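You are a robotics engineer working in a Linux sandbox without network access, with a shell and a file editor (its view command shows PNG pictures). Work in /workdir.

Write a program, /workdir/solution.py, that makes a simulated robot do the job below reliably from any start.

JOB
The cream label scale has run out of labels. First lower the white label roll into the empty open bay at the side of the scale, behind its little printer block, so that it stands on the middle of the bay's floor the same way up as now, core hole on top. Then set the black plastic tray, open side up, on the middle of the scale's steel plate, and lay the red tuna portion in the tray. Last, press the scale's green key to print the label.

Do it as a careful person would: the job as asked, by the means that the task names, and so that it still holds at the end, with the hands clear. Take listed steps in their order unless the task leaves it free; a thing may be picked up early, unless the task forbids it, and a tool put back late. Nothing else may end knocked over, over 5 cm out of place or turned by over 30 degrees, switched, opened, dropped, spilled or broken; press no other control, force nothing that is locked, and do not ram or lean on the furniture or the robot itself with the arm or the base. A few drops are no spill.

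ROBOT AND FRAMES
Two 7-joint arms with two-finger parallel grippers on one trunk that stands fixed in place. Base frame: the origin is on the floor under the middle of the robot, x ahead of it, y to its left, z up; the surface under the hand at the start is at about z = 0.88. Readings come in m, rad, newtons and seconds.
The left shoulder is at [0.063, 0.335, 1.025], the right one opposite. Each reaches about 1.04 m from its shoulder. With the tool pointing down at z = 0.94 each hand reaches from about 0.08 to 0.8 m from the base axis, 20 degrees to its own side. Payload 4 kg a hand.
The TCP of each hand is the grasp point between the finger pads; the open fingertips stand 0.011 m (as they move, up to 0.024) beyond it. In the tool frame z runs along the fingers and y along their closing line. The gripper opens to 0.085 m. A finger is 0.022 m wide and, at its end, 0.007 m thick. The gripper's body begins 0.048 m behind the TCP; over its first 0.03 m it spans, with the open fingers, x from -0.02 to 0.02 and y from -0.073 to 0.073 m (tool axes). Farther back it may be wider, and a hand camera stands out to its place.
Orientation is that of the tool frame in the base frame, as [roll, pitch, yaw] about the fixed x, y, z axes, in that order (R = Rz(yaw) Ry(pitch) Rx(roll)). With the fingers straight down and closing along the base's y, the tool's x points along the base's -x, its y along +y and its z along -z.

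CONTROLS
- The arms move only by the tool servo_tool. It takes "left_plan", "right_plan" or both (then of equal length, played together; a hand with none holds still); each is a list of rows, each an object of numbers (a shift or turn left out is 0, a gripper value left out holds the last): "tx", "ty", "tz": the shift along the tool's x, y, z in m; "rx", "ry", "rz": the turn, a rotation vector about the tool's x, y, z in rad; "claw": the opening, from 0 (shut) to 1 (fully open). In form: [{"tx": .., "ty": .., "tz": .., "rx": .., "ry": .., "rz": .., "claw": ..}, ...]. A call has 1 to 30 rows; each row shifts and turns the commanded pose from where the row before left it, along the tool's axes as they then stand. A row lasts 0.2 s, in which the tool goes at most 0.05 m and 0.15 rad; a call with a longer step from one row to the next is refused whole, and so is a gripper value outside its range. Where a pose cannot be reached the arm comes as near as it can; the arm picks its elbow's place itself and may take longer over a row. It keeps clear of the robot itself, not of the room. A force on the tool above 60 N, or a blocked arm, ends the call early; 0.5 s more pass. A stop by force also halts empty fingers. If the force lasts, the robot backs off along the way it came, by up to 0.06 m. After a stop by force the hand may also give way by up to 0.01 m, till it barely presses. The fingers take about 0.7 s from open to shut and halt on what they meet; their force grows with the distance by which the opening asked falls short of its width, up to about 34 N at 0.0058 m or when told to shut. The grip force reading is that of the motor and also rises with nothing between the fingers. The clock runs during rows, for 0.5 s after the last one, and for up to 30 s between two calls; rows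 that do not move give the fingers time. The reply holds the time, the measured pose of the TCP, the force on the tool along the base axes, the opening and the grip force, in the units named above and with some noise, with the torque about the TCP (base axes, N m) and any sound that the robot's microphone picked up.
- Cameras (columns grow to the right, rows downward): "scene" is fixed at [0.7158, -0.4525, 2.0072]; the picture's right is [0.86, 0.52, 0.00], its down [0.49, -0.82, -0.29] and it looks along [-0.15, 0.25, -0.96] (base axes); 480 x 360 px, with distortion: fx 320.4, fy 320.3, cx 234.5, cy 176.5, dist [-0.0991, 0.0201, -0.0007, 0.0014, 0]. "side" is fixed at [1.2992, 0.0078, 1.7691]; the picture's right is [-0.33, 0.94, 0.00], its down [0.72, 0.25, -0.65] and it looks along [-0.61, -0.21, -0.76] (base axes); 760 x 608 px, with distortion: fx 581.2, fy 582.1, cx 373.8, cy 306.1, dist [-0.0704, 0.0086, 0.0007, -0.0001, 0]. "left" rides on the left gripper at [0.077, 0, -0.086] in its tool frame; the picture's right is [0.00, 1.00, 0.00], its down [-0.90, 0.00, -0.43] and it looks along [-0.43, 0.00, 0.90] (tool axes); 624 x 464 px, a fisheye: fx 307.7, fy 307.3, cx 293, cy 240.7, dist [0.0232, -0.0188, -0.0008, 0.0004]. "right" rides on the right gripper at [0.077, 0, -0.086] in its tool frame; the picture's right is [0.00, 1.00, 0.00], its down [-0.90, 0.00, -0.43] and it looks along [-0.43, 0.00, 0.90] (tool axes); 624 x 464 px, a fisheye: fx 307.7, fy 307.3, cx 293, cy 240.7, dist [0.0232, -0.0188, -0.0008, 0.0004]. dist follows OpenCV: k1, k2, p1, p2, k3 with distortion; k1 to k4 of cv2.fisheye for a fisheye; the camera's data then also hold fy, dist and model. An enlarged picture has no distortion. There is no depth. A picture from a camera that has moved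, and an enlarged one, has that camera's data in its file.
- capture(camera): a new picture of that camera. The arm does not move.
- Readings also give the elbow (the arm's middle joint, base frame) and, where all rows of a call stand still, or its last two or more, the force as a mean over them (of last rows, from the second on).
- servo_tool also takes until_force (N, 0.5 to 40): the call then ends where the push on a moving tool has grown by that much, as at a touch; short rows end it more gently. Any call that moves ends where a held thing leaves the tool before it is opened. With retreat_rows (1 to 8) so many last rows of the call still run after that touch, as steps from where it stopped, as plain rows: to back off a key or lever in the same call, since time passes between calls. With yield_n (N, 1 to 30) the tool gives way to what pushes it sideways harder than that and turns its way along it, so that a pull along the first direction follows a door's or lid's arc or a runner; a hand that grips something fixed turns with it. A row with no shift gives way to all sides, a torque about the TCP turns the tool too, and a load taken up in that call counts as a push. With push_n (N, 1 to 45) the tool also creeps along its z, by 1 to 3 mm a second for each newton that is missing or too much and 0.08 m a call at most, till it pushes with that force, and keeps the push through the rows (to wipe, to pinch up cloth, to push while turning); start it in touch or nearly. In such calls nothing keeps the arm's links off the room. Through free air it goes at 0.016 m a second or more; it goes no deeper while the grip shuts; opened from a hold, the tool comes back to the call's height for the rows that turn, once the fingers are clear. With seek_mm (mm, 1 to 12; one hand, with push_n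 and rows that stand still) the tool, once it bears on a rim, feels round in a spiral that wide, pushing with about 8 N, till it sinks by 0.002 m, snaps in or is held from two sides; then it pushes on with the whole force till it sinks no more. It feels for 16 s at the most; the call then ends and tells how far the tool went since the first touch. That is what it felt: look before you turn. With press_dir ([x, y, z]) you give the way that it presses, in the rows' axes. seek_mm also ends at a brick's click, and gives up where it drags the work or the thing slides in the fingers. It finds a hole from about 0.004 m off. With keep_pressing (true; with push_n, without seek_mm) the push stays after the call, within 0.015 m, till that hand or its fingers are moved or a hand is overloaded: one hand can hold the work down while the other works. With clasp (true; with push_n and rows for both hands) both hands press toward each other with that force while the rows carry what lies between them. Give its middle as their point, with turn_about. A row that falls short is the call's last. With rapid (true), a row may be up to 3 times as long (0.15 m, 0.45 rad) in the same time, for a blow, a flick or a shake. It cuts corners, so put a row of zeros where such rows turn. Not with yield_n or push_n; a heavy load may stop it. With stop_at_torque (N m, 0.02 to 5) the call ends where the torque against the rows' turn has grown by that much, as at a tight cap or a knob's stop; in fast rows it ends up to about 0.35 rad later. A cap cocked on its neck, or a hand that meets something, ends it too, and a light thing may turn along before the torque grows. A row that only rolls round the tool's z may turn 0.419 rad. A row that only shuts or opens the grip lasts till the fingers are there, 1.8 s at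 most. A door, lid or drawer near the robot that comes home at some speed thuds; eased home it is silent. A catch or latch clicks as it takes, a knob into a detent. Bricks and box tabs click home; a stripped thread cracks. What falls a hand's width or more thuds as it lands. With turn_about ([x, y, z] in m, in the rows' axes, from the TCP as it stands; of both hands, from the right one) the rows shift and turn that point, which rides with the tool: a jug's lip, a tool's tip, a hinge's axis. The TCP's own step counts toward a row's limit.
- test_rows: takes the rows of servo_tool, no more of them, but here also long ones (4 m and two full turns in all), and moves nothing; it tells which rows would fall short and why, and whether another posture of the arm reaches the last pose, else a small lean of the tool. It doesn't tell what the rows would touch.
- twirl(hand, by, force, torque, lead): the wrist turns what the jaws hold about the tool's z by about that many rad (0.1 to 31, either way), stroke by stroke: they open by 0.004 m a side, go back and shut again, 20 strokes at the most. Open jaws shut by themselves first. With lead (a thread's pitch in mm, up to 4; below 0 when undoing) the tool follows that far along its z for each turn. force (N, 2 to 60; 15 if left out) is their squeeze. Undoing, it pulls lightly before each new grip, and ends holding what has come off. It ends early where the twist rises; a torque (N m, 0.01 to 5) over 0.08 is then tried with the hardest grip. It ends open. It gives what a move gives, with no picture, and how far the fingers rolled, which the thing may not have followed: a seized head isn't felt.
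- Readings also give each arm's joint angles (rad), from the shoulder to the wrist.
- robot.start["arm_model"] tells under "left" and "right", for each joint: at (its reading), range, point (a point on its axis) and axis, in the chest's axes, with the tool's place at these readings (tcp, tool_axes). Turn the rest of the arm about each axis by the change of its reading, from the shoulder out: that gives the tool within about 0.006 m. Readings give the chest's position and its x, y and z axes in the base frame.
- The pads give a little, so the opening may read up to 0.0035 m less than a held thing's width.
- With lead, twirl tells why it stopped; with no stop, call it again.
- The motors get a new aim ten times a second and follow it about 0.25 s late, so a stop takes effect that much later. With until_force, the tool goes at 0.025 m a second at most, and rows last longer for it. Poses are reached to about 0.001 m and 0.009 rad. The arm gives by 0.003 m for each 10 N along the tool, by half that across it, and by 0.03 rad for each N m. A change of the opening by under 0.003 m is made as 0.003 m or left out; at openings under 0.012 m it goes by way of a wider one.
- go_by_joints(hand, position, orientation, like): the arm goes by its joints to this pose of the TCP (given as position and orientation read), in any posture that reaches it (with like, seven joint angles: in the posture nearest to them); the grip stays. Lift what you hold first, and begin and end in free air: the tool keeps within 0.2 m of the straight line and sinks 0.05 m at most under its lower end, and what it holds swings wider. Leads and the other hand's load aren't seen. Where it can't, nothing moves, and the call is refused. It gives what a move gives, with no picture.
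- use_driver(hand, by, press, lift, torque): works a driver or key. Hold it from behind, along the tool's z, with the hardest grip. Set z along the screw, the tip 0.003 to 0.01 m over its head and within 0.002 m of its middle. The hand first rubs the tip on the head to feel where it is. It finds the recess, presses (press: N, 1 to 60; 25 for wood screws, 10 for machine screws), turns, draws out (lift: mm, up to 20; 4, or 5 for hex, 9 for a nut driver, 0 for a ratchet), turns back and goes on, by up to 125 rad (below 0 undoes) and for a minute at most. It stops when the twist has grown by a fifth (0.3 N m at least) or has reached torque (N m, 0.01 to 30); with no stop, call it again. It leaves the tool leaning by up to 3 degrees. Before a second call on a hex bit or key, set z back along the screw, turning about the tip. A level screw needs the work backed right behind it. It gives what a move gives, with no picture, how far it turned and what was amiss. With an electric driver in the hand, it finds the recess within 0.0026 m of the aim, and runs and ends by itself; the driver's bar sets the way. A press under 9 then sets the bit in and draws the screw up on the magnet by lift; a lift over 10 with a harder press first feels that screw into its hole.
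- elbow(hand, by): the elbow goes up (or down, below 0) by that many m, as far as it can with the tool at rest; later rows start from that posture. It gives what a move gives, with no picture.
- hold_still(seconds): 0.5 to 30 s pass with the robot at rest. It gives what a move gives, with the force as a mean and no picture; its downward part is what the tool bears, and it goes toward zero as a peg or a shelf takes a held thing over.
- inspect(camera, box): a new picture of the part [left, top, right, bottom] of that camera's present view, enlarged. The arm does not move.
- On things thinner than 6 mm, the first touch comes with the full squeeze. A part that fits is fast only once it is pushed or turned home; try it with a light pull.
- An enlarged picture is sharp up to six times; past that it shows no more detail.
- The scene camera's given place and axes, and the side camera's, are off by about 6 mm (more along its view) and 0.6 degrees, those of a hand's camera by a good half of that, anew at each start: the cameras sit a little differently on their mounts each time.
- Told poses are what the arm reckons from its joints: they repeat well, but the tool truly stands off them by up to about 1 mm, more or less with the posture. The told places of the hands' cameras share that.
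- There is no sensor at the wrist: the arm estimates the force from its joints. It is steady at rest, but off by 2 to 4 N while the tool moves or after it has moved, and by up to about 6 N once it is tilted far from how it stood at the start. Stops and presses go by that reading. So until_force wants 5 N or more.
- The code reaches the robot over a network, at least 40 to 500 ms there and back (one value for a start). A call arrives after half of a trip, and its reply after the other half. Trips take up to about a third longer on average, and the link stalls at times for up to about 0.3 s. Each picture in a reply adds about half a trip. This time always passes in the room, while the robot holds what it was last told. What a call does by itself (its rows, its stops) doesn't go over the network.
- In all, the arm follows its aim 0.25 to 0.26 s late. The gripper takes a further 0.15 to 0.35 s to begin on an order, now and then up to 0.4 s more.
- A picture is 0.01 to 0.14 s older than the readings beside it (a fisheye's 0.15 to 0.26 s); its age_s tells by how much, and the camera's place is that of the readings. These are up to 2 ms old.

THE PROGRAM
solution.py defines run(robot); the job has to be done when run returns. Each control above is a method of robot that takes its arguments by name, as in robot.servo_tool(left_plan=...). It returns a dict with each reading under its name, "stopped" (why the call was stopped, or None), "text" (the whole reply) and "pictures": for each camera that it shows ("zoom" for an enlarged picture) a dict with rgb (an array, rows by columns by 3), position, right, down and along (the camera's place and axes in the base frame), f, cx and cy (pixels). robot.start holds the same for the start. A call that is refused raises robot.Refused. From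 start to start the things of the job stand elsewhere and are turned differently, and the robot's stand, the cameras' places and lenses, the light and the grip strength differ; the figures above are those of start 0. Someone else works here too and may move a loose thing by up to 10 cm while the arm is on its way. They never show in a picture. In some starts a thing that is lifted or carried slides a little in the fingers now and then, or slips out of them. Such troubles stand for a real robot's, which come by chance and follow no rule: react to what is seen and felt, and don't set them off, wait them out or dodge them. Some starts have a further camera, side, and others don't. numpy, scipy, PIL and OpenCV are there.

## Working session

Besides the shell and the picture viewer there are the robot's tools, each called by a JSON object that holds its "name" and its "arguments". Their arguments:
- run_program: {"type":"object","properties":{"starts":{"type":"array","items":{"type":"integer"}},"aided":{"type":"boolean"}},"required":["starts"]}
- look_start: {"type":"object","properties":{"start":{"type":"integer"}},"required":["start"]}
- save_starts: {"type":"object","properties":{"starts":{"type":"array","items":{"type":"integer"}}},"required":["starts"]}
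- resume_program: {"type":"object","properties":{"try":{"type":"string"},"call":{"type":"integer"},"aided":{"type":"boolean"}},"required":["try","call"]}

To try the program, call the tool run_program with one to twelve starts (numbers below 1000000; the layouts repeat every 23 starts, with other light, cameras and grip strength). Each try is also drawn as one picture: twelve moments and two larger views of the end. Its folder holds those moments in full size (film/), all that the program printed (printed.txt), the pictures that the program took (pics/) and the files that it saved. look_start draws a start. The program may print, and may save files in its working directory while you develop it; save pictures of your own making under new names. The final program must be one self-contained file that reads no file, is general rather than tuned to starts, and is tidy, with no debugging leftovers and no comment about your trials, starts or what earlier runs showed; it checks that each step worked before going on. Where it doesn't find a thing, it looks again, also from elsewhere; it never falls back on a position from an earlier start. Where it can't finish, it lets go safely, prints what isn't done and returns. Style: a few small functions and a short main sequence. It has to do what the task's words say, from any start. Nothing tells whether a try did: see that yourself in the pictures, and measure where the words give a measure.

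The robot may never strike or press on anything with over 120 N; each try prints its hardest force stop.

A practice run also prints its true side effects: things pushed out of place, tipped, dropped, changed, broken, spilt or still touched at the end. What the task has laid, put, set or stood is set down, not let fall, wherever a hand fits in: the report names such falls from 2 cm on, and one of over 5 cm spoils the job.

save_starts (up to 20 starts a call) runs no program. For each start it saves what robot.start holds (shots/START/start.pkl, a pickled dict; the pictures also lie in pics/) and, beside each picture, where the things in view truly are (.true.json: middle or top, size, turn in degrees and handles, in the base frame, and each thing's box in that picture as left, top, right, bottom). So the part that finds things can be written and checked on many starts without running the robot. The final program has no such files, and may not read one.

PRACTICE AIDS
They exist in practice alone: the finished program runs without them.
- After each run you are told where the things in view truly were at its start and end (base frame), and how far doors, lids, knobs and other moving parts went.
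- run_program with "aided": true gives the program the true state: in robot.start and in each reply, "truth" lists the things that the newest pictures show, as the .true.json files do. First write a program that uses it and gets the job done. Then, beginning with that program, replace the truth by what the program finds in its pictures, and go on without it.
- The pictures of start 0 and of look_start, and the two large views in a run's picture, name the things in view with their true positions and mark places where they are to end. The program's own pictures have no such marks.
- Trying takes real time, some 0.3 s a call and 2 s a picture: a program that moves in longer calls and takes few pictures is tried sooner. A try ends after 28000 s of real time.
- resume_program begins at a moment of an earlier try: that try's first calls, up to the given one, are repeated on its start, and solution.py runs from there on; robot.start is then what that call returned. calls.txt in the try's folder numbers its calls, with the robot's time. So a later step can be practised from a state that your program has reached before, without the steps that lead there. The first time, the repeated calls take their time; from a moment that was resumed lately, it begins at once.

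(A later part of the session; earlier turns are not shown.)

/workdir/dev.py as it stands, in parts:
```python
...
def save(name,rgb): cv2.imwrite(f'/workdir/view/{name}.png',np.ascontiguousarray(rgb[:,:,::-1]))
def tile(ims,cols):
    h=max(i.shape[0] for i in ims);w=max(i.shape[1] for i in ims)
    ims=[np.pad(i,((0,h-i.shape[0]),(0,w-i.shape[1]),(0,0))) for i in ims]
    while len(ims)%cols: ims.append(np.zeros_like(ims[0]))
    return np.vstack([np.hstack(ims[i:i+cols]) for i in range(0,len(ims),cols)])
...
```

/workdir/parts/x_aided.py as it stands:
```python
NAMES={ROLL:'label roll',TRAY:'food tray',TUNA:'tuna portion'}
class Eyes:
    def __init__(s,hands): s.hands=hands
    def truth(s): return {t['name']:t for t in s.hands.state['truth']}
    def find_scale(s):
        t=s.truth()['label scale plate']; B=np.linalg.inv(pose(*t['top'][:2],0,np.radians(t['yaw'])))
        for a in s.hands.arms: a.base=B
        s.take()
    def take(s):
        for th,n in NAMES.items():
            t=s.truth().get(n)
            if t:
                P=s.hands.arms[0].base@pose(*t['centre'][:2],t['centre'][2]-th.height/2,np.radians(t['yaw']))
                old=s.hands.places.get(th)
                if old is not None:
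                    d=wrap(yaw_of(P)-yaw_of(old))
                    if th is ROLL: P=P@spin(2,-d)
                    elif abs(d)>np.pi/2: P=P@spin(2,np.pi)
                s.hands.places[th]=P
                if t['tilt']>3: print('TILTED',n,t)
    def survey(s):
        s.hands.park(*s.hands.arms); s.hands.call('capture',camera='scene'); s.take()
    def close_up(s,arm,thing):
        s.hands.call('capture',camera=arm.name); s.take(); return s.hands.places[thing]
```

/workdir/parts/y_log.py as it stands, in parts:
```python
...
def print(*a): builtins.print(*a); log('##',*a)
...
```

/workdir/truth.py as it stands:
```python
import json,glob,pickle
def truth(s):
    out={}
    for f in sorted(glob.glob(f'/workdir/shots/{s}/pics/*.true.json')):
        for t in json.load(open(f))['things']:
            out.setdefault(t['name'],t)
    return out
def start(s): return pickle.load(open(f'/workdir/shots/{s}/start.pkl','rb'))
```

```bash
cd /workdir
python -c "
from dev import *
ims=[cv2.resize(cv2.imread(p)[:,:,::-1],None,fx=1.5,fy=1.5,interpolation=cv2.INTER_CUBIC) for p in ['runs/008_start9/pics/006_scene.png','runs/008_start9/pics/080_scene.png',sorted(glob.glob('runs/008_start1/pics/*scene.png'))[1],sorted(glob.glob('runs/008_start1/pics/*scene.png'))[-1]]]
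save('sc',tile(ims,2))
S=pickle.load(open('survey.pkl','rb')); print(S.keys())
save('hv',tile([S[k]['rgb'] for k in ['key1','key2','bay1','roll1']],2))
"
```

```text
dict_keys(['bay1', 'bay2', 'bay3', 'key1', 'key2', 'key3', 'plate1', 'disp1', 'disp2', 'pole1', 'roll1', 'roll2', 'tray1', 'tray2', 'tray3', 'tuna1', 'tuna2', 'tuna3', 'claw0.8', 'claw0.55', 'claw0.25', 'claw0'])
```

View /workdir/view/sc.png

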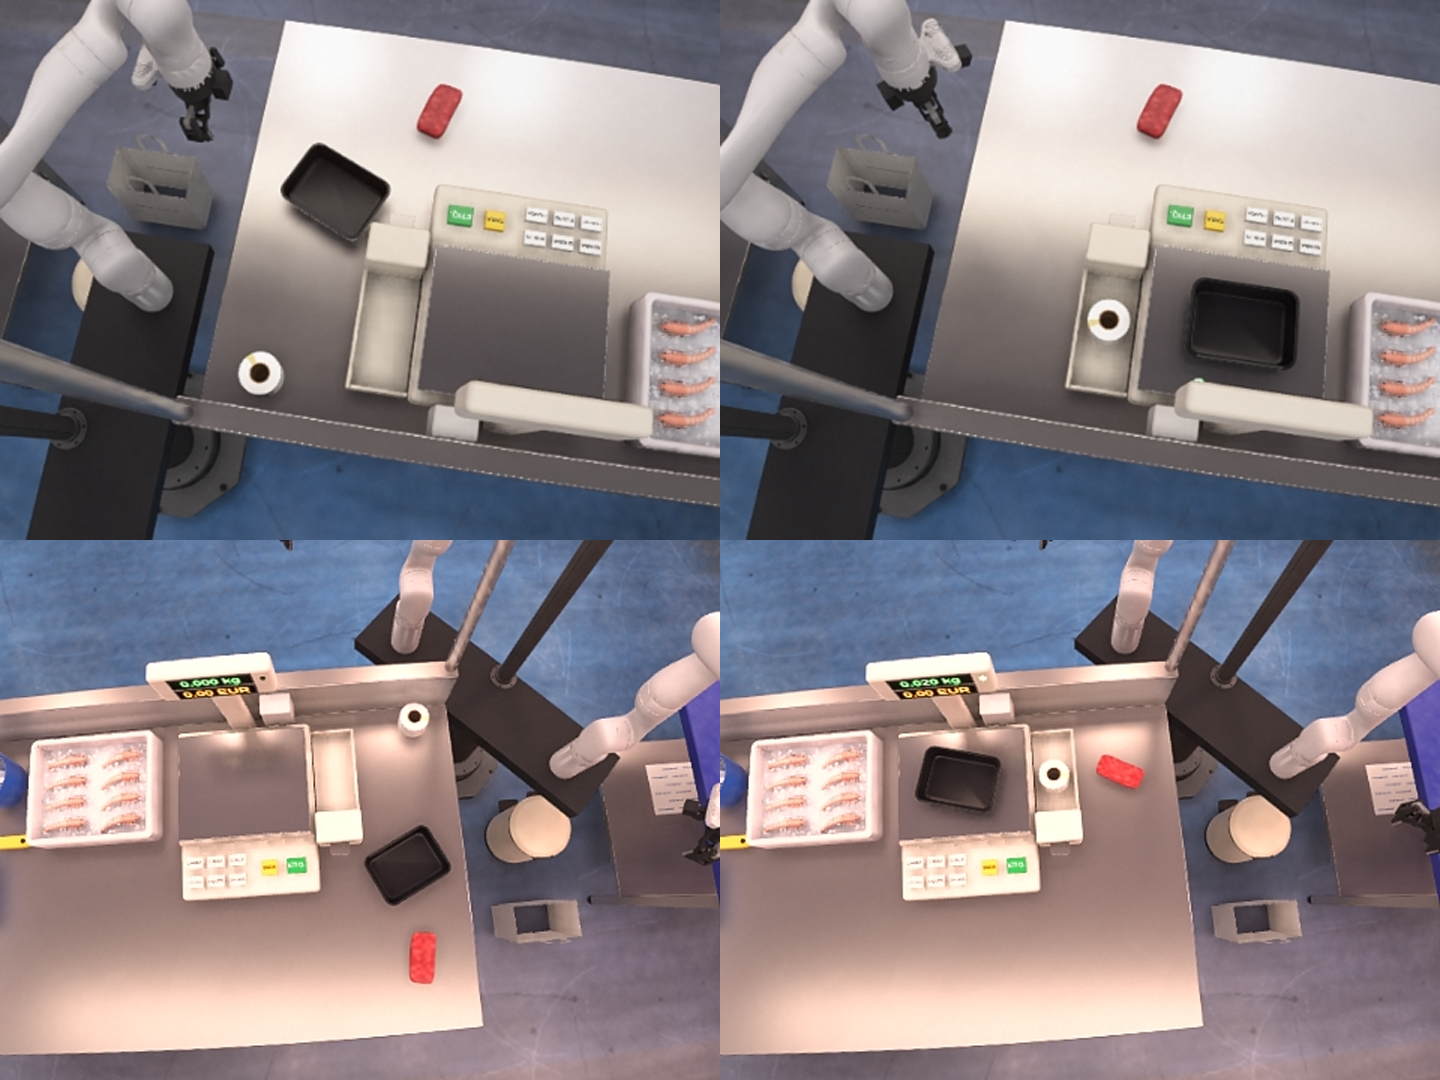

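View /workdir/view/hv.png

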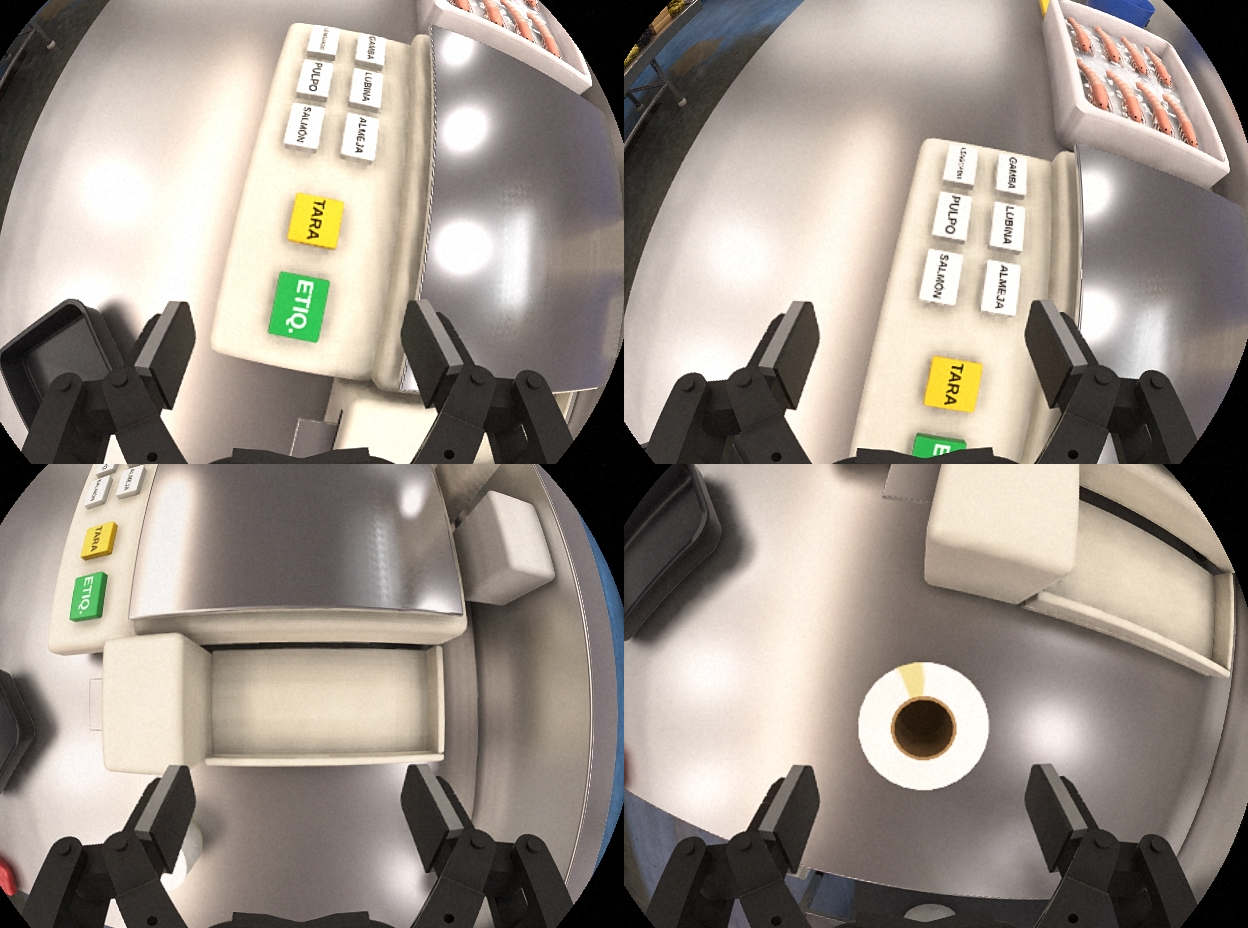

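```bash
cd /workdir && ls && cat build.sh && cat parts/a_base.py && cat parts/b_arm.py
```

```text
__pycache__
build.sh
dev.py
exp_f.py
exp_g.py
exp_jaw.py
exp_tuna.py
exp_tuna2.py
exp_tuna3.py
exp_tuna4.py
explore_head.py
kin.py
parts
pics
plantest.py
runs
shots
showtr.py
solution.py
start0
survey.pkl
truth.py
view
#!/bin/bash
# usage: build.sh aided|dev|final
cd /workdir/parts
case $1 in
 aided) cat a_base.py b_arm.py c_plan.py e_move.py x_aided.py g_job.py y_log.py > ../solution.py;;
 dev) cat a_base.py b_arm.py c_plan.py d_see.py e_move.py f_eyes.py g_job.py y_log.py z_see_log.py > ../solution.py;;
 final) cat a_base.py b_arm.py c_plan.py d_see.py e_move.py f_eyes.py g_job.py > ../solution.py;;
esac
python -m py_compile ../solution.py && wc -l ../solution.py
"""Load the label roll, weigh the tuna in its tray and print the label.

All planning is done in the frame of the scale: its origin is on the floor under the middle of
the steel plate, x points to the side with the bay and y away from the keys.
"""
from collections import namedtuple
from itertools import combinations, product

import cv2
import numpy as np
from scipy.spatial.transform import Rotation

COUNTER, BAY, PLATE, KEY_TOP = 0.88, 0.892, 0.985, 0.953
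GREEN_KEY, YELLOW_KEY = (0.125, -0.22), (0.055, -0.22)

# Boxes are given as x from, x to, y from, y to, z from, z to.
KEYS = (-0.165, 0.15, -0.26, -0.18, 0.0, KEY_TOP)
DISPLAY = (-0.135, 0.14, 0.145, 0.195, 1.175, 1.305)
FURNITURE = [
    (-1.5, 0.577, -0.67, 0.215, 0.0, COUNTER),
    (-1.5, 0.577, 0.215, 0.25, 0.0, 1.06),      # backsplash
    (0.535, 0.57, 0.215, 0.25, 0.0, 2.5),       # pole
    (-0.7, -0.24, -0.2, 0.215, 0.0, 1.0),       # prawn crate
    (0.06, 0.14, 0.16, 0.215, 0.0, 1.04),       # socket box
    (-0.03, 0.03, 0.16, 0.19, 0.0, 1.2),        # column of the display
    (-0.175, 0.175, -0.15, 0.15, 0.0, PLATE),
    (-0.175, 0.175, -0.29, -0.15, 0.0, 0.94),   # keypad
    (0.175, 0.298, -0.17, -0.088, 0.0, PLATE),  # printer
    (0.21, 0.27, -0.2, -0.17, 0.0, 0.935),      # its lip
    (0.175, 0.292, -0.088, 0.143, 0.0, BAY),
    (0.292, 0.299, -0.088, 0.151, 0.0, 0.917),  # walls of the bay
    (0.175, 0.299, 0.143, 0.151, 0.0, 0.917),
    KEYS,
]
TRUNK = [(-0.11, 0.03, -0.05, 0.05, 0.0, 2.5), (-1.0, -0.25, -1.5, 1.5, 0.0, 2.5),
         (-0.12, 0.16, -0.47, 0.47, 0.0, 0.75), (0.01, 0.11, 0.28, 0.38, 0.0, 0.95),
         (0.01, 0.11, -0.38, -0.28, 0.0, 0.95)]
TRAY_FLOOR = 0.003
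TRAY_WALLS = [(-0.099, 0.099, 0.068, 0.074, 0.0, 0.045), (-0.099, 0.099, -0.074, -0.068, 0.0, 0.045),
              (0.091, 0.099, -0.074, 0.074, 0.0, 0.045), (-0.099, -0.091, -0.074, 0.074, 0.0, 0.045)]

# half: half length and width; corner: radius of the outline's corners; taper: how much narrower
# the foot is; wide: gap between the fingers around it; slack: how far off its place it may end.
Thing = namedtuple("Thing", "name half corner height taper wide slack")
ROLL = Thing("label roll", (0.04, 0.04), 0.04, 0.06, 0.0, 0.085, 0.009)
TRAY = Thing("tray", (0.099, 0.074), 0.025, 0.045, 0.012, 0.034, 0.015)
TUNA = Thing("tuna", (0.065, 0.033), 0.018, 0.028, 0.0, 0.085, 0.02)
THINGS = (ROLL, TRAY, TUNA)


class Stuck(Exception):
    """The job cannot be carried on."""


class Retry(Exception):
    """A step did not work and has to begin again with a fresh look."""


# ---------------------------------------------------------------- geometry (4 x 4 poses, stacked)

def spin(axis, angle):
    angle = np.asarray(angle, float)
    out = np.tile(np.eye(4), angle.shape + (1, 1))
    i, j = (axis + 1) % 3, (axis + 2) % 3
    out[..., i, i] = out[..., j, j] = np.cos(angle)
    out[..., j, i], out[..., i, j] = np.sin(angle), -np.sin(angle)
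    return out


def pose(x=0.0, y=0.0, z=0.0, yaw=0.0):
    x, y, z, yaw = np.broadcast_arrays(x, y, z, yaw)
    out = spin(2, yaw)
    out[..., :3, 3] = np.stack([x, y, z], -1)
    return out


def rigid(axes, position):
    out = np.eye(4)
    out[:3, :3], out[:3, 3] = axes, position
    return out


def pointing(yaw, tilt):
    """Tool axes with the fingers down, then tilted toward yaw with the hand camera on top."""
    return spin(2, yaw) @ spin(1, -tilt) @ spin(0, np.pi)


def moved(frame, points):
    return points @ np.swapaxes(frame[..., :3, :3], -1, -2) + frame[..., None, :3, 3]


def yaw_of(frame):
    return np.arctan2(frame[..., 1, 0], frame[..., 0, 0])


def wrap(angle):
    return (angle + np.pi) % (2 * np.pi) - np.pi


def length(vectors):
    return np.linalg.norm(vectors, axis=-1)


def apart(a, b):
    return length(a[..., :3, 3] - b[..., :3, 3])


def along(corners, count):
    """Evenly spaced points on a polyline."""
    corners = np.asarray(corners, float)
    run = np.r_[0, np.cumsum(length(np.diff(corners, axis=0)) + 1e-9)]
    return np.column_stack([np.interp(np.linspace(0, run[-1], count), run, c) for c in corners.T])


def outline(half, corner, count):
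    """Points on a rounded rectangle at z = 0, and its outward normals there."""
    half = np.r_[half, 0.0]
    box = along(half * [(1, 1, 0), (-1, 1, 0), (-1, -1, 0), (1, -1, 0), (1, 1, 0)], 2 * count + 1)[1::2]
    core = np.maximum(half - corner, 0)
    inner = np.clip(box, -core, core)
    normals = (box - inner) / length(box - inner)[:, None]
    return inner + corner * normals, normals


def box_distance(points, boxes):
    """Distance from each point to the nearest box, below zero inside."""
    boxes = np.array(boxes, np.float32)
    points = points.astype(np.float32)
    out = [np.maximum(boxes[:, 2 * k] - points[..., k, None], points[..., k, None] - boxes[:, 2 * k + 1])
           for k in range(3)]
    outside = np.sqrt(sum(np.maximum(o, 0) ** 2 for o in out))
    return (outside + np.minimum(np.maximum(np.maximum(out[0], out[1]), out[2]), 0)).min(-1)


# ---------------------------------------------------------------- the arms

UPPER_ARM, FOREARM, HAND = 0.421, 0.314, 0.31
SWIVELS = np.radians([-50, -25, 0, 25, 50])


def fingertip(gap):
    """How far the fingertips stand beyond the TCP."""
    return np.sqrt(0.0571 ** 2 - (gap / 2 - 0.005) ** 2) - 0.032


def hand_balls(gap):
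    """Balls that fill the hand: x, y, z in the tool frame, radius, clearance wished for."""
    tip, y = fingertip(gap), gap / 2
    finger = [(0.007, y + 0.0035, tip - 0.004, 0.004, 0.002), (-0.007, y + 0.0035, tip - 0.004, 0.004, 0.002),
              (0, y + 0.005, tip - 0.022, 0.008, 0.004), (0.006, y + 0.025, tip - 0.051, 0.006, 0.003),
              (-0.006, y + 0.025, tip - 0.051, 0.006, 0.003), (0, 0.06, -0.08, 0.014, 0.015),
              (0, 0.018, -0.07, 0.022, 0.015), (0.055, 0.03, -0.15, 0.026, 0.025)]
    middle = [(0.077, 0, -0.09, 0.025, 0.025), (0, 0, -0.105, 0.04, 0.02), (0, 0, -0.155, 0.047, 0.025),
              (0, 0, -0.205, 0.047, 0.035), (0, 0, -0.255, 0.05, 0.04), (0, 0, -HAND, 0.058, 0.045)]
    return np.vstack([finger, np.array(finger) * [1, -1, 1, 1, 1], middle])


class Arm:
    """Kinematics of one arm, for whole stacks of postures at a time."""

    def __init__(self, start, name):
        model = start["arm_model"][name]
        chest = rigid(np.transpose(start["chest axes"]), start["chest position"])
        axes = np.array(model["axis"]) @ chest[:3, :3].T
        self.name, self.base, self.limits = name, np.eye(4), np.array(model["range"])
        self.axes, self.points = axes / length(axes)[:, None], moved(chest, np.array(model["point"]))
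        self.twists = np.zeros((7, 4, 4))
        self.twists[:, :3, :3] = np.cross(np.eye(3), self.axes[:, None])
        self.twists[:, :3, 3] = np.cross(self.points, self.axes)
        self.given = np.array(model["at"])
        self.tool = chest @ rigid(Rotation.from_matrix(np.transpose(model["tool_axes"])).as_matrix(), model["tcp"])
        self.upright, _, upright_axes = self.chain(np.zeros(7))
        self.signs = np.sign(upright_axes.sum(1))
        self.rest = self.signs * [0.9 if name == "left" else -0.9, -0.1, 0, 1.45, 0, 1.7, 0]

    def chain(self, joints):
        """The tool's pose, and a point on each joint's axis with its direction."""
        frame, points, axes = self.base, [], []
        for k, twist in enumerate(self.twists):
            angle = (joints[..., k] - self.given[k])[..., None, None]
            frame = frame @ (np.eye(4) + np.sin(angle) * twist + (1 - np.cos(angle)) * (twist @ twist))
            points.append(frame[..., :3, :3] @ self.points[k] + frame[..., :3, 3])
            axes.append(frame[..., :3, :3] @ self.axes[k])
        return frame @ self.tool, np.stack(points, -2), np.stack(axes, -2)

    def follow(self, joints, goal, steps=4):
        """Reach a nearby pose with the least joint motion, as the servo does."""
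        for _ in range(steps):
            tool, points, axes = self.chain(joints)
            turn = np.cross(tool[..., :3, :3], goal[..., :3, :3], axis=-2).sum(-1) / 2
            error = np.concatenate([goal[..., :3, 3] - tool[..., :3, 3], 0.3 * turn], -1)
            rates = np.concatenate([np.cross(axes, tool[..., None, :3, 3] - points), 0.3 * axes], -1)
            push = np.linalg.solve(np.swapaxes(rates, -1, -2) @ rates + 1e-4 * np.eye(6), error[..., None])
            joints = joints + np.clip((rates @ push)[..., 0], -0.4, 0.4)
        return joints

    def postures(self, goal):
        """Postures that reach a pose, one for each swivel of the elbow about the shoulder-wrist line."""
        local = (np.linalg.inv(self.base) @ goal)[..., None, :, :]
        line = local[..., :3, 3] - HAND * local[..., :3, 2] - self.points[1]
        far = np.clip(length(line), 0.2, UPPER_ARM + FOREARM - 1e-3)
        bend = np.arccos((far ** 2 - UPPER_ARM ** 2 - FOREARM ** 2) / (2 * UPPER_ARM * FOREARM))
        lean = np.arcsin(FOREARM * np.sin(bend) / far)
        upper = (spin(2, np.arctan2(line[..., 1], line[..., 0])) @ spin(1, np.arccos(line[..., 2] / length(line)))
                 @ spin(2, SWIVELS) @ spin(1, -lean))
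        wrist = np.swapaxes(upper @ spin(1, bend), -1, -2) @ local @ np.linalg.inv(self.upright)
        joints = np.stack([*zyz(upper, 2), bend + 0 * SWIVELS, *zyz(wrist, 0)], -1) * self.signs
        return self.follow(joints, goal[..., None, :, :], 2)

    def balls(self, joints, gap):
        """Centres, radii and wished clearances of the balls that fill the arm and its hand."""
        tool, points, _ = self.chain(joints)
        share = np.linspace(0.3, 1, 6)[:, None]
        upper = points[..., 1:2, :] * (1 - share) + points[..., 3:4, :] * share
        share = np.linspace(0.2, 0.8, 4)[:, None]
        lower = points[..., 3:4, :] * (1 - share) + points[..., 5:6, :] * share
        hand = hand_balls(gap)
        radii = np.r_[[0.052] * 5, 0.066, [0.048] * 4, hand[:, 3]]
        return np.concatenate([upper, lower, moved(tool, hand[:, :3])], -2), radii, np.r_[[0.05] * 10, hand[:, 4]]

    def freedom(self, joints):
        """1 for a supple posture, 0 at a joint's stop, a straight elbow or a straight wrist."""
        room = np.minimum(joints - self.limits[:, 0], self.limits[:, 1] - joints) / [.6, .4, .6, .3, .6, .15, .5]
        return np.minimum(room.min(-1), np.minimum(joints[..., 3] - 0.15, abs(joints[..., 5]) - 0.1) / 0.5)


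def zyz(frame, small):
    """Turns about z, y and z that make up these axes, the one numbered small under a quarter turn."""
    angles = [np.arctan2(frame[..., 1, 2], frame[..., 0, 2]), np.arccos(np.clip(frame[..., 2, 2], -1, 1)),
              np.arctan2(frame[..., 2, 1], -frame[..., 2, 0])]
    flip = abs(angles[small]) > np.pi / 2
    return wrap(angles[0] + np.pi * flip), np.where(flip, -angles[1], angles[1]), wrap(angles[2] + np.pi * flip)
```

```bash
cd /workdir && cat parts/c_plan.py
```

```text
# ---------------------------------------------------------------- planning

HOVER = 0.10        # the hand looks at a thing from this far back along its fingers
LIFT = 0.025        # a carried thing stays this far above what is under it
CELL = 0.005        # of the height map, which spans 2 m about the scale
WAYPOINTS = [(0.44, -0.37), (0.43, -0.125), (0.41, 0.02), (0.19, -0.12)]
SPOTS = [(0.42, 0.02), (0.43, 0.08), (0.44, -0.08), (0.45, -0.2), (0.44, -0.33), (0.33, -0.42)]

# pick and hold: the tool's pose in the frame of a thing, before and after the fingers have closed.
Grasps = namedtuple("Grasps", "pick hold cost")
Leg = namedtuple("Leg", "worth arm joints pick hold route end")


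def grasps_of(thing):
    found = []
    if thing is ROLL:
        for yaw, tilt in product(np.radians(range(0, 360, 15)), np.radians([0, 15, 25, 32])):
            hold = pose(z=0.043) @ pointing(yaw, tilt)
            found.append((hold, hold, 0.2 * tilt))
    elif thing is TRAY:
        for side, shift, flip, tilt in product(range(4), (-1, 0, 1), (0, np.pi), np.radians([0, 15, 28, 40])):
            run, out = (0.018, 0.0925) if side % 2 else (0.035, 0.0675)
            hold = spin(2, side * np.pi / 2) @ pose(shift * run, out, 0.04) @ spin(0, -0.14) @ pointing(flip, tilt)
            found.append((hold, hold, 0.2 * tilt + 0.06 * abs(shift) + 0.1 * (side % 2)))
    else:
        for flip, tilt, back, skew in product((0, np.pi), np.radians([0, 15, 27, 36, 45, 55]), (0, 0.012),
                                              (-0.26, 0, 0.26)):
            high = 0.004 + 0.018 * np.cos(tilt) + 0.011 * np.sin(tilt)
            hold = spin(2, flip) @ pose(-back - 0.007 * np.sin(tilt), 0, high) @ pointing(0.0, tilt)
            found.append((spin(2, skew) @ hold, hold, 0.25 * tilt ** 2 + 15 * back + abs(skew)))
    return Grasps(*map(np.array, zip(*found)))


def gap_for(thing, place):
    """How wide the fingers open around a thing; in the tray there is little room beside the tuna."""
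    return 0.072 if thing is TUNA and place[2, 3] > PLATE else thing.wide


def boxes_of(thing):
    (x, y), z = thing.half, thing.height
    if thing is TRAY:
        return TRAY_WALLS + [(-x, x, -y, y, 0.0, TRAY_FLOOR)]
    return [(-x, x, -y, y, 0.0, z)]


class Room:
    """What one arm has to keep clear of: the furniture, the robot and the things it does not handle."""

    def __init__(self, places, other, other_joints):
        self.things = [(place, boxes_of(thing)) for thing, place in places.items()]
        self.solids = [(np.eye(4), FURNITURE + [DISPLAY]), (other.base, TRUNK)] + self.things
        centres, radii, _ = other.balls(other_joints, 0.085)
        self.others = centres[radii > 0.02], radii[radii > 0.02]
        self.heights = np.zeros((400, 400), np.float32)
        for frame, boxes in [(np.eye(4), FURNITURE)] + self.things:
            for x0, x1, y0, y1, _, top in boxes:
                corners = moved(frame, np.array([(x0, y0, top), (x1, y0, top), (x1, y1, top), (x0, y1, top)]))
                cells = np.round((corners[:, 1::-1] + 1) / CELL).astype(np.int32)
                self.heights = np.maximum(self.heights, cv2.fillConvexPoly(0 * self.heights, cells, corners[0, 2]))

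    def height(self, points):
        cells = np.clip(np.round((points[..., :2] + 1) / CELL).astype(int), 0, 399)
        return self.heights[cells[..., 0], cells[..., 1]]

    def under(self, thing, frames, margin):
        """The highest top under a thing's outline, widened by a margin."""
        points, normals = outline(thing.half, thing.corner, 32)
        rim = points + normals * np.asarray(margin)[..., None, None]
        return self.height(moved(frames, np.concatenate([rim, 0.7 * rim, 0.3 * rim], -2))).max(-1)

    def clearance(self, arm, joints, gap):
        """1 where every part of the arm has all the clearance it wishes for, 0 where one touches."""
        centres, radii, wished = arm.balls(joints, gap)
        free = np.min([box_distance(moved(np.linalg.inv(f), centres), boxes) for f, boxes in self.solids], 0)
        big = radii > 0.02
        to_other = (length(centres[..., big, None, :] - self.others[0]) - self.others[1]).min(-1)
        free[..., big] = np.minimum(free[..., big], to_other - 0.02)
        return np.minimum(((free - radii) / wished).min(-1), 1)

    def ease(self, arm, joints, goal, gap):
        """How well these postures serve to hold the tool at goal: 1 at best, not at all below 0."""
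        ease = np.minimum(arm.freedom(joints), 1 - apart(arm.chain(joints)[0], goal) / 0.004)
        good = ease > 0
        ease[good] = np.minimum(ease[good], self.clearance(arm, joints[good], gap))
        return ease

    def visit(self, arm, goals, gap):
        """Postures that hover before these poses, and their ease both there and at the poses."""
        hover = goals @ pose(z=-HOVER)
        joints = arm.postures(hover)
        down = arm.follow(joints, goals[..., None, :, :])
        return joints, np.minimum(self.ease(arm, joints, hover[..., None, :, :], 0.085),
                                  self.ease(arm, down, goals[..., None, :, :], gap))

    def trace(self, arm, joints, path, gaps):
        """The least ease along a path of poses that the servo follows from these postures."""
        least = 1.0
        for k, gap in enumerate(gaps):
            joints = arm.follow(joints, path[:, k])
            least = np.minimum(least, self.ease(arm, joints, path[:, k], gap))
        return least

    def carry(self, thing, route, start, end):
        """Poses of a thing on its way along a route, a little above whatever is under it."""
        x, y = along([start[:2, 3], *route, end[:2, 3]], 24).T
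        turned = wrap(yaw_of(end) - yaw_of(start)) * np.clip(np.linspace(-0.1, 1.4, 24), 0, 1)
        frames = pose(x, y, 0.0, yaw_of(start) + turned)
        tops = self.under(thing, frames, np.r_[-0.006, 0.004, [0.015] * 20, 0.008, 0.004])
        tops = np.maximum(tops, np.r_[start[2, 3], [COUNTER] * 22, end[2, 3]])
        tops = np.max([tops, np.r_[tops[1:], 0], np.r_[0, tops[:-1]]], 0)
        frames[:, 2, 3] = np.minimum(tops, 1.06) + LIFT
        return frames

    def route(self, thing, start, end):
        """A short way on which the thing hangs low over its support, and not over the keys."""
        def risk(route):
            way = self.carry(thing, route, start, end)[:, :3, 3]
            drop = np.minimum(way[:, 2] - self.height(way), 0.3)
            over_keys = box_distance(way * [1, 1, 0], [KEYS]) < 0.05
            return length(np.diff(way[:, :2], axis=0)).sum() * np.mean(1 + 400 * drop ** 2 + 60 * over_keys)
        routes = [list(r) for n in range(4) for r in combinations(WAYPOINTS, n)]
        return min(routes + [r[::-1] for r in routes if len(r) > 1], key=risk)

    def leg_path(self, thing, leg, start):
        """The tool's poses from the hover before a thing to the hover behind its new place, and the gaps."""
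        pick, put = start @ leg.pick, leg.end @ leg.hold
        carried = self.carry(thing, leg.route, pick @ np.linalg.inv(leg.hold), leg.end) @ leg.hold
        path = np.array([pick @ pose(z=-HOVER), pick, *carried, put, put @ pose(z=-HOVER)])
        return path, [gap_for(thing, start)] * 2 + [gap_for(thing, leg.end)] * (len(path) - 2)

    def best_leg(self, arm, thing, start, ends):
        """The best way for one arm to take a thing from start to one of these ends, or None."""
        grasps = grasps_of(thing)
        joints, at_start = self.visit(arm, start @ grasps.pick, gap_for(thing, start))
        usable = np.flatnonzero(at_start.max(1) > 0.1)
        if not len(usable):
            return None
        at_end = self.visit(arm, ends @ grasps.hold[usable, None], gap_for(thing, ends[0]))[1].max(-1)
        turns = wrap(yaw_of(ends) - yaw_of(start))
        askew = abs(np.sin(turns - turns[0])) * (thing is not ROLL)
        costs = grasps.cost[usable, None, None] + (0.05 * abs(turns) + 0.4 * askew)[:, None] + 0.1 * abs(SWIVELS)
        hopes = np.minimum(at_start[usable, None], at_end[..., None]) - costs
        order = [i for i in np.argsort(-hopes, axis=None)[:80] if hopes.flat[i] + costs.flat[i] > 0.1]
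        if not order:
            return None
        route = self.route(thing, start, ends[abs(turns).argmin()])
        legs = [Leg(0.0, arm, joints[usable[g], s], grasps.pick[usable[g]], grasps.hold[usable[g]], route, ends[e])
                for g, e, s in zip(*np.unravel_index(order, hopes.shape))]
        paths, gaps = zip(*(self.leg_path(thing, leg, start) for leg in legs))
        eases = self.trace(arm, np.array([leg.joints for leg in legs]), np.array(paths), gaps[0])
        worths = np.where(eases > 0.1, eases - costs.flat[order], -np.inf)
        return legs[worths.argmax()]._replace(worth=worths.max()) if eases.max() > 0.1 else None

    def transit(self, arm, start, goal, gap, rng):
        """The posture to pass through for the clearest move by the joints, or None if there is none."""
        spread = np.linspace(0, 1, 240)[:, None] * [0.7, 0.5, 0.7, 0.5, 0.6, 0.5, 1.0]
        anchors = np.array([(start + goal) / 2, start, goal, np.r_[arm.rest[:6], goal[6]]])[np.arange(240) % 4]
        vias = np.clip(anchors + spread * rng.normal(size=spread.shape), *(arm.limits + [0.1, -0.1]).T)
        ways = np.array([np.vstack([np.linspace(start, via, 14), np.linspace(via, goal, 14)]) for via in vias])
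        clear = self.clearance(arm, ways, gap)
        ends = [clear[0, k] + 1.5 * length((ways - ways[:, k, None])[..., :6]) for k in (0, -1)]
        lack = (np.minimum(np.minimum(*ends), 1) - clear).max(1)
        safe = clear.min(1) > min(0.15, clear[0, 0] - 0.05, clear[0, -1] - 0.05)
        travel = (abs(np.diff(ways, axis=1)) @ [1, 1, 0.6, 0.8, 0.3, 0.3, 0.1]).sum(1)
        return vias[np.where(safe, lack + 0.1 * travel, np.inf).argmin()] if safe.any() else None


def worth(leg):
    return leg.worth if leg else -np.inf


def plan_leg(rooms, thing, start, ends):
    """The next leg: to the goal, or to a free spot on the counter from where it is reached better."""
    def best(begin, finishes):
        return max((room.best_leg(arm, thing, begin, finishes) for arm, room in rooms.items()), key=worth)

    chosen = best(start, ends)
    bar = worth(chosen) + 0.25
    room = next(iter(rooms.values()))
    for (x, y), yaw in product(SPOTS, [0] if thing is ROLL else np.radians([0, 30, 60, 90, 120, 150])):
        spots = pose(x, y, COUNTER, yaw + np.radians(range(0, 360, 15 if thing is ROLL else 180)))
        if bar > 0.65 and (x, y) != SPOTS[0] or worth(chosen) > 0.4 and chosen.end[2, 3] > COUNTER:
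            break
        if room.under(thing, spots[0], 0.03) < COUNTER + 0.002:
            onward = worth(best(spots[0], ends))
            first = best(start, spots) if onward > bar else None
            if first and min(first.worth + 0.3, onward) > bar:
                chosen, bar = first, min(first.worth + 0.3, onward)
    return chosen
```

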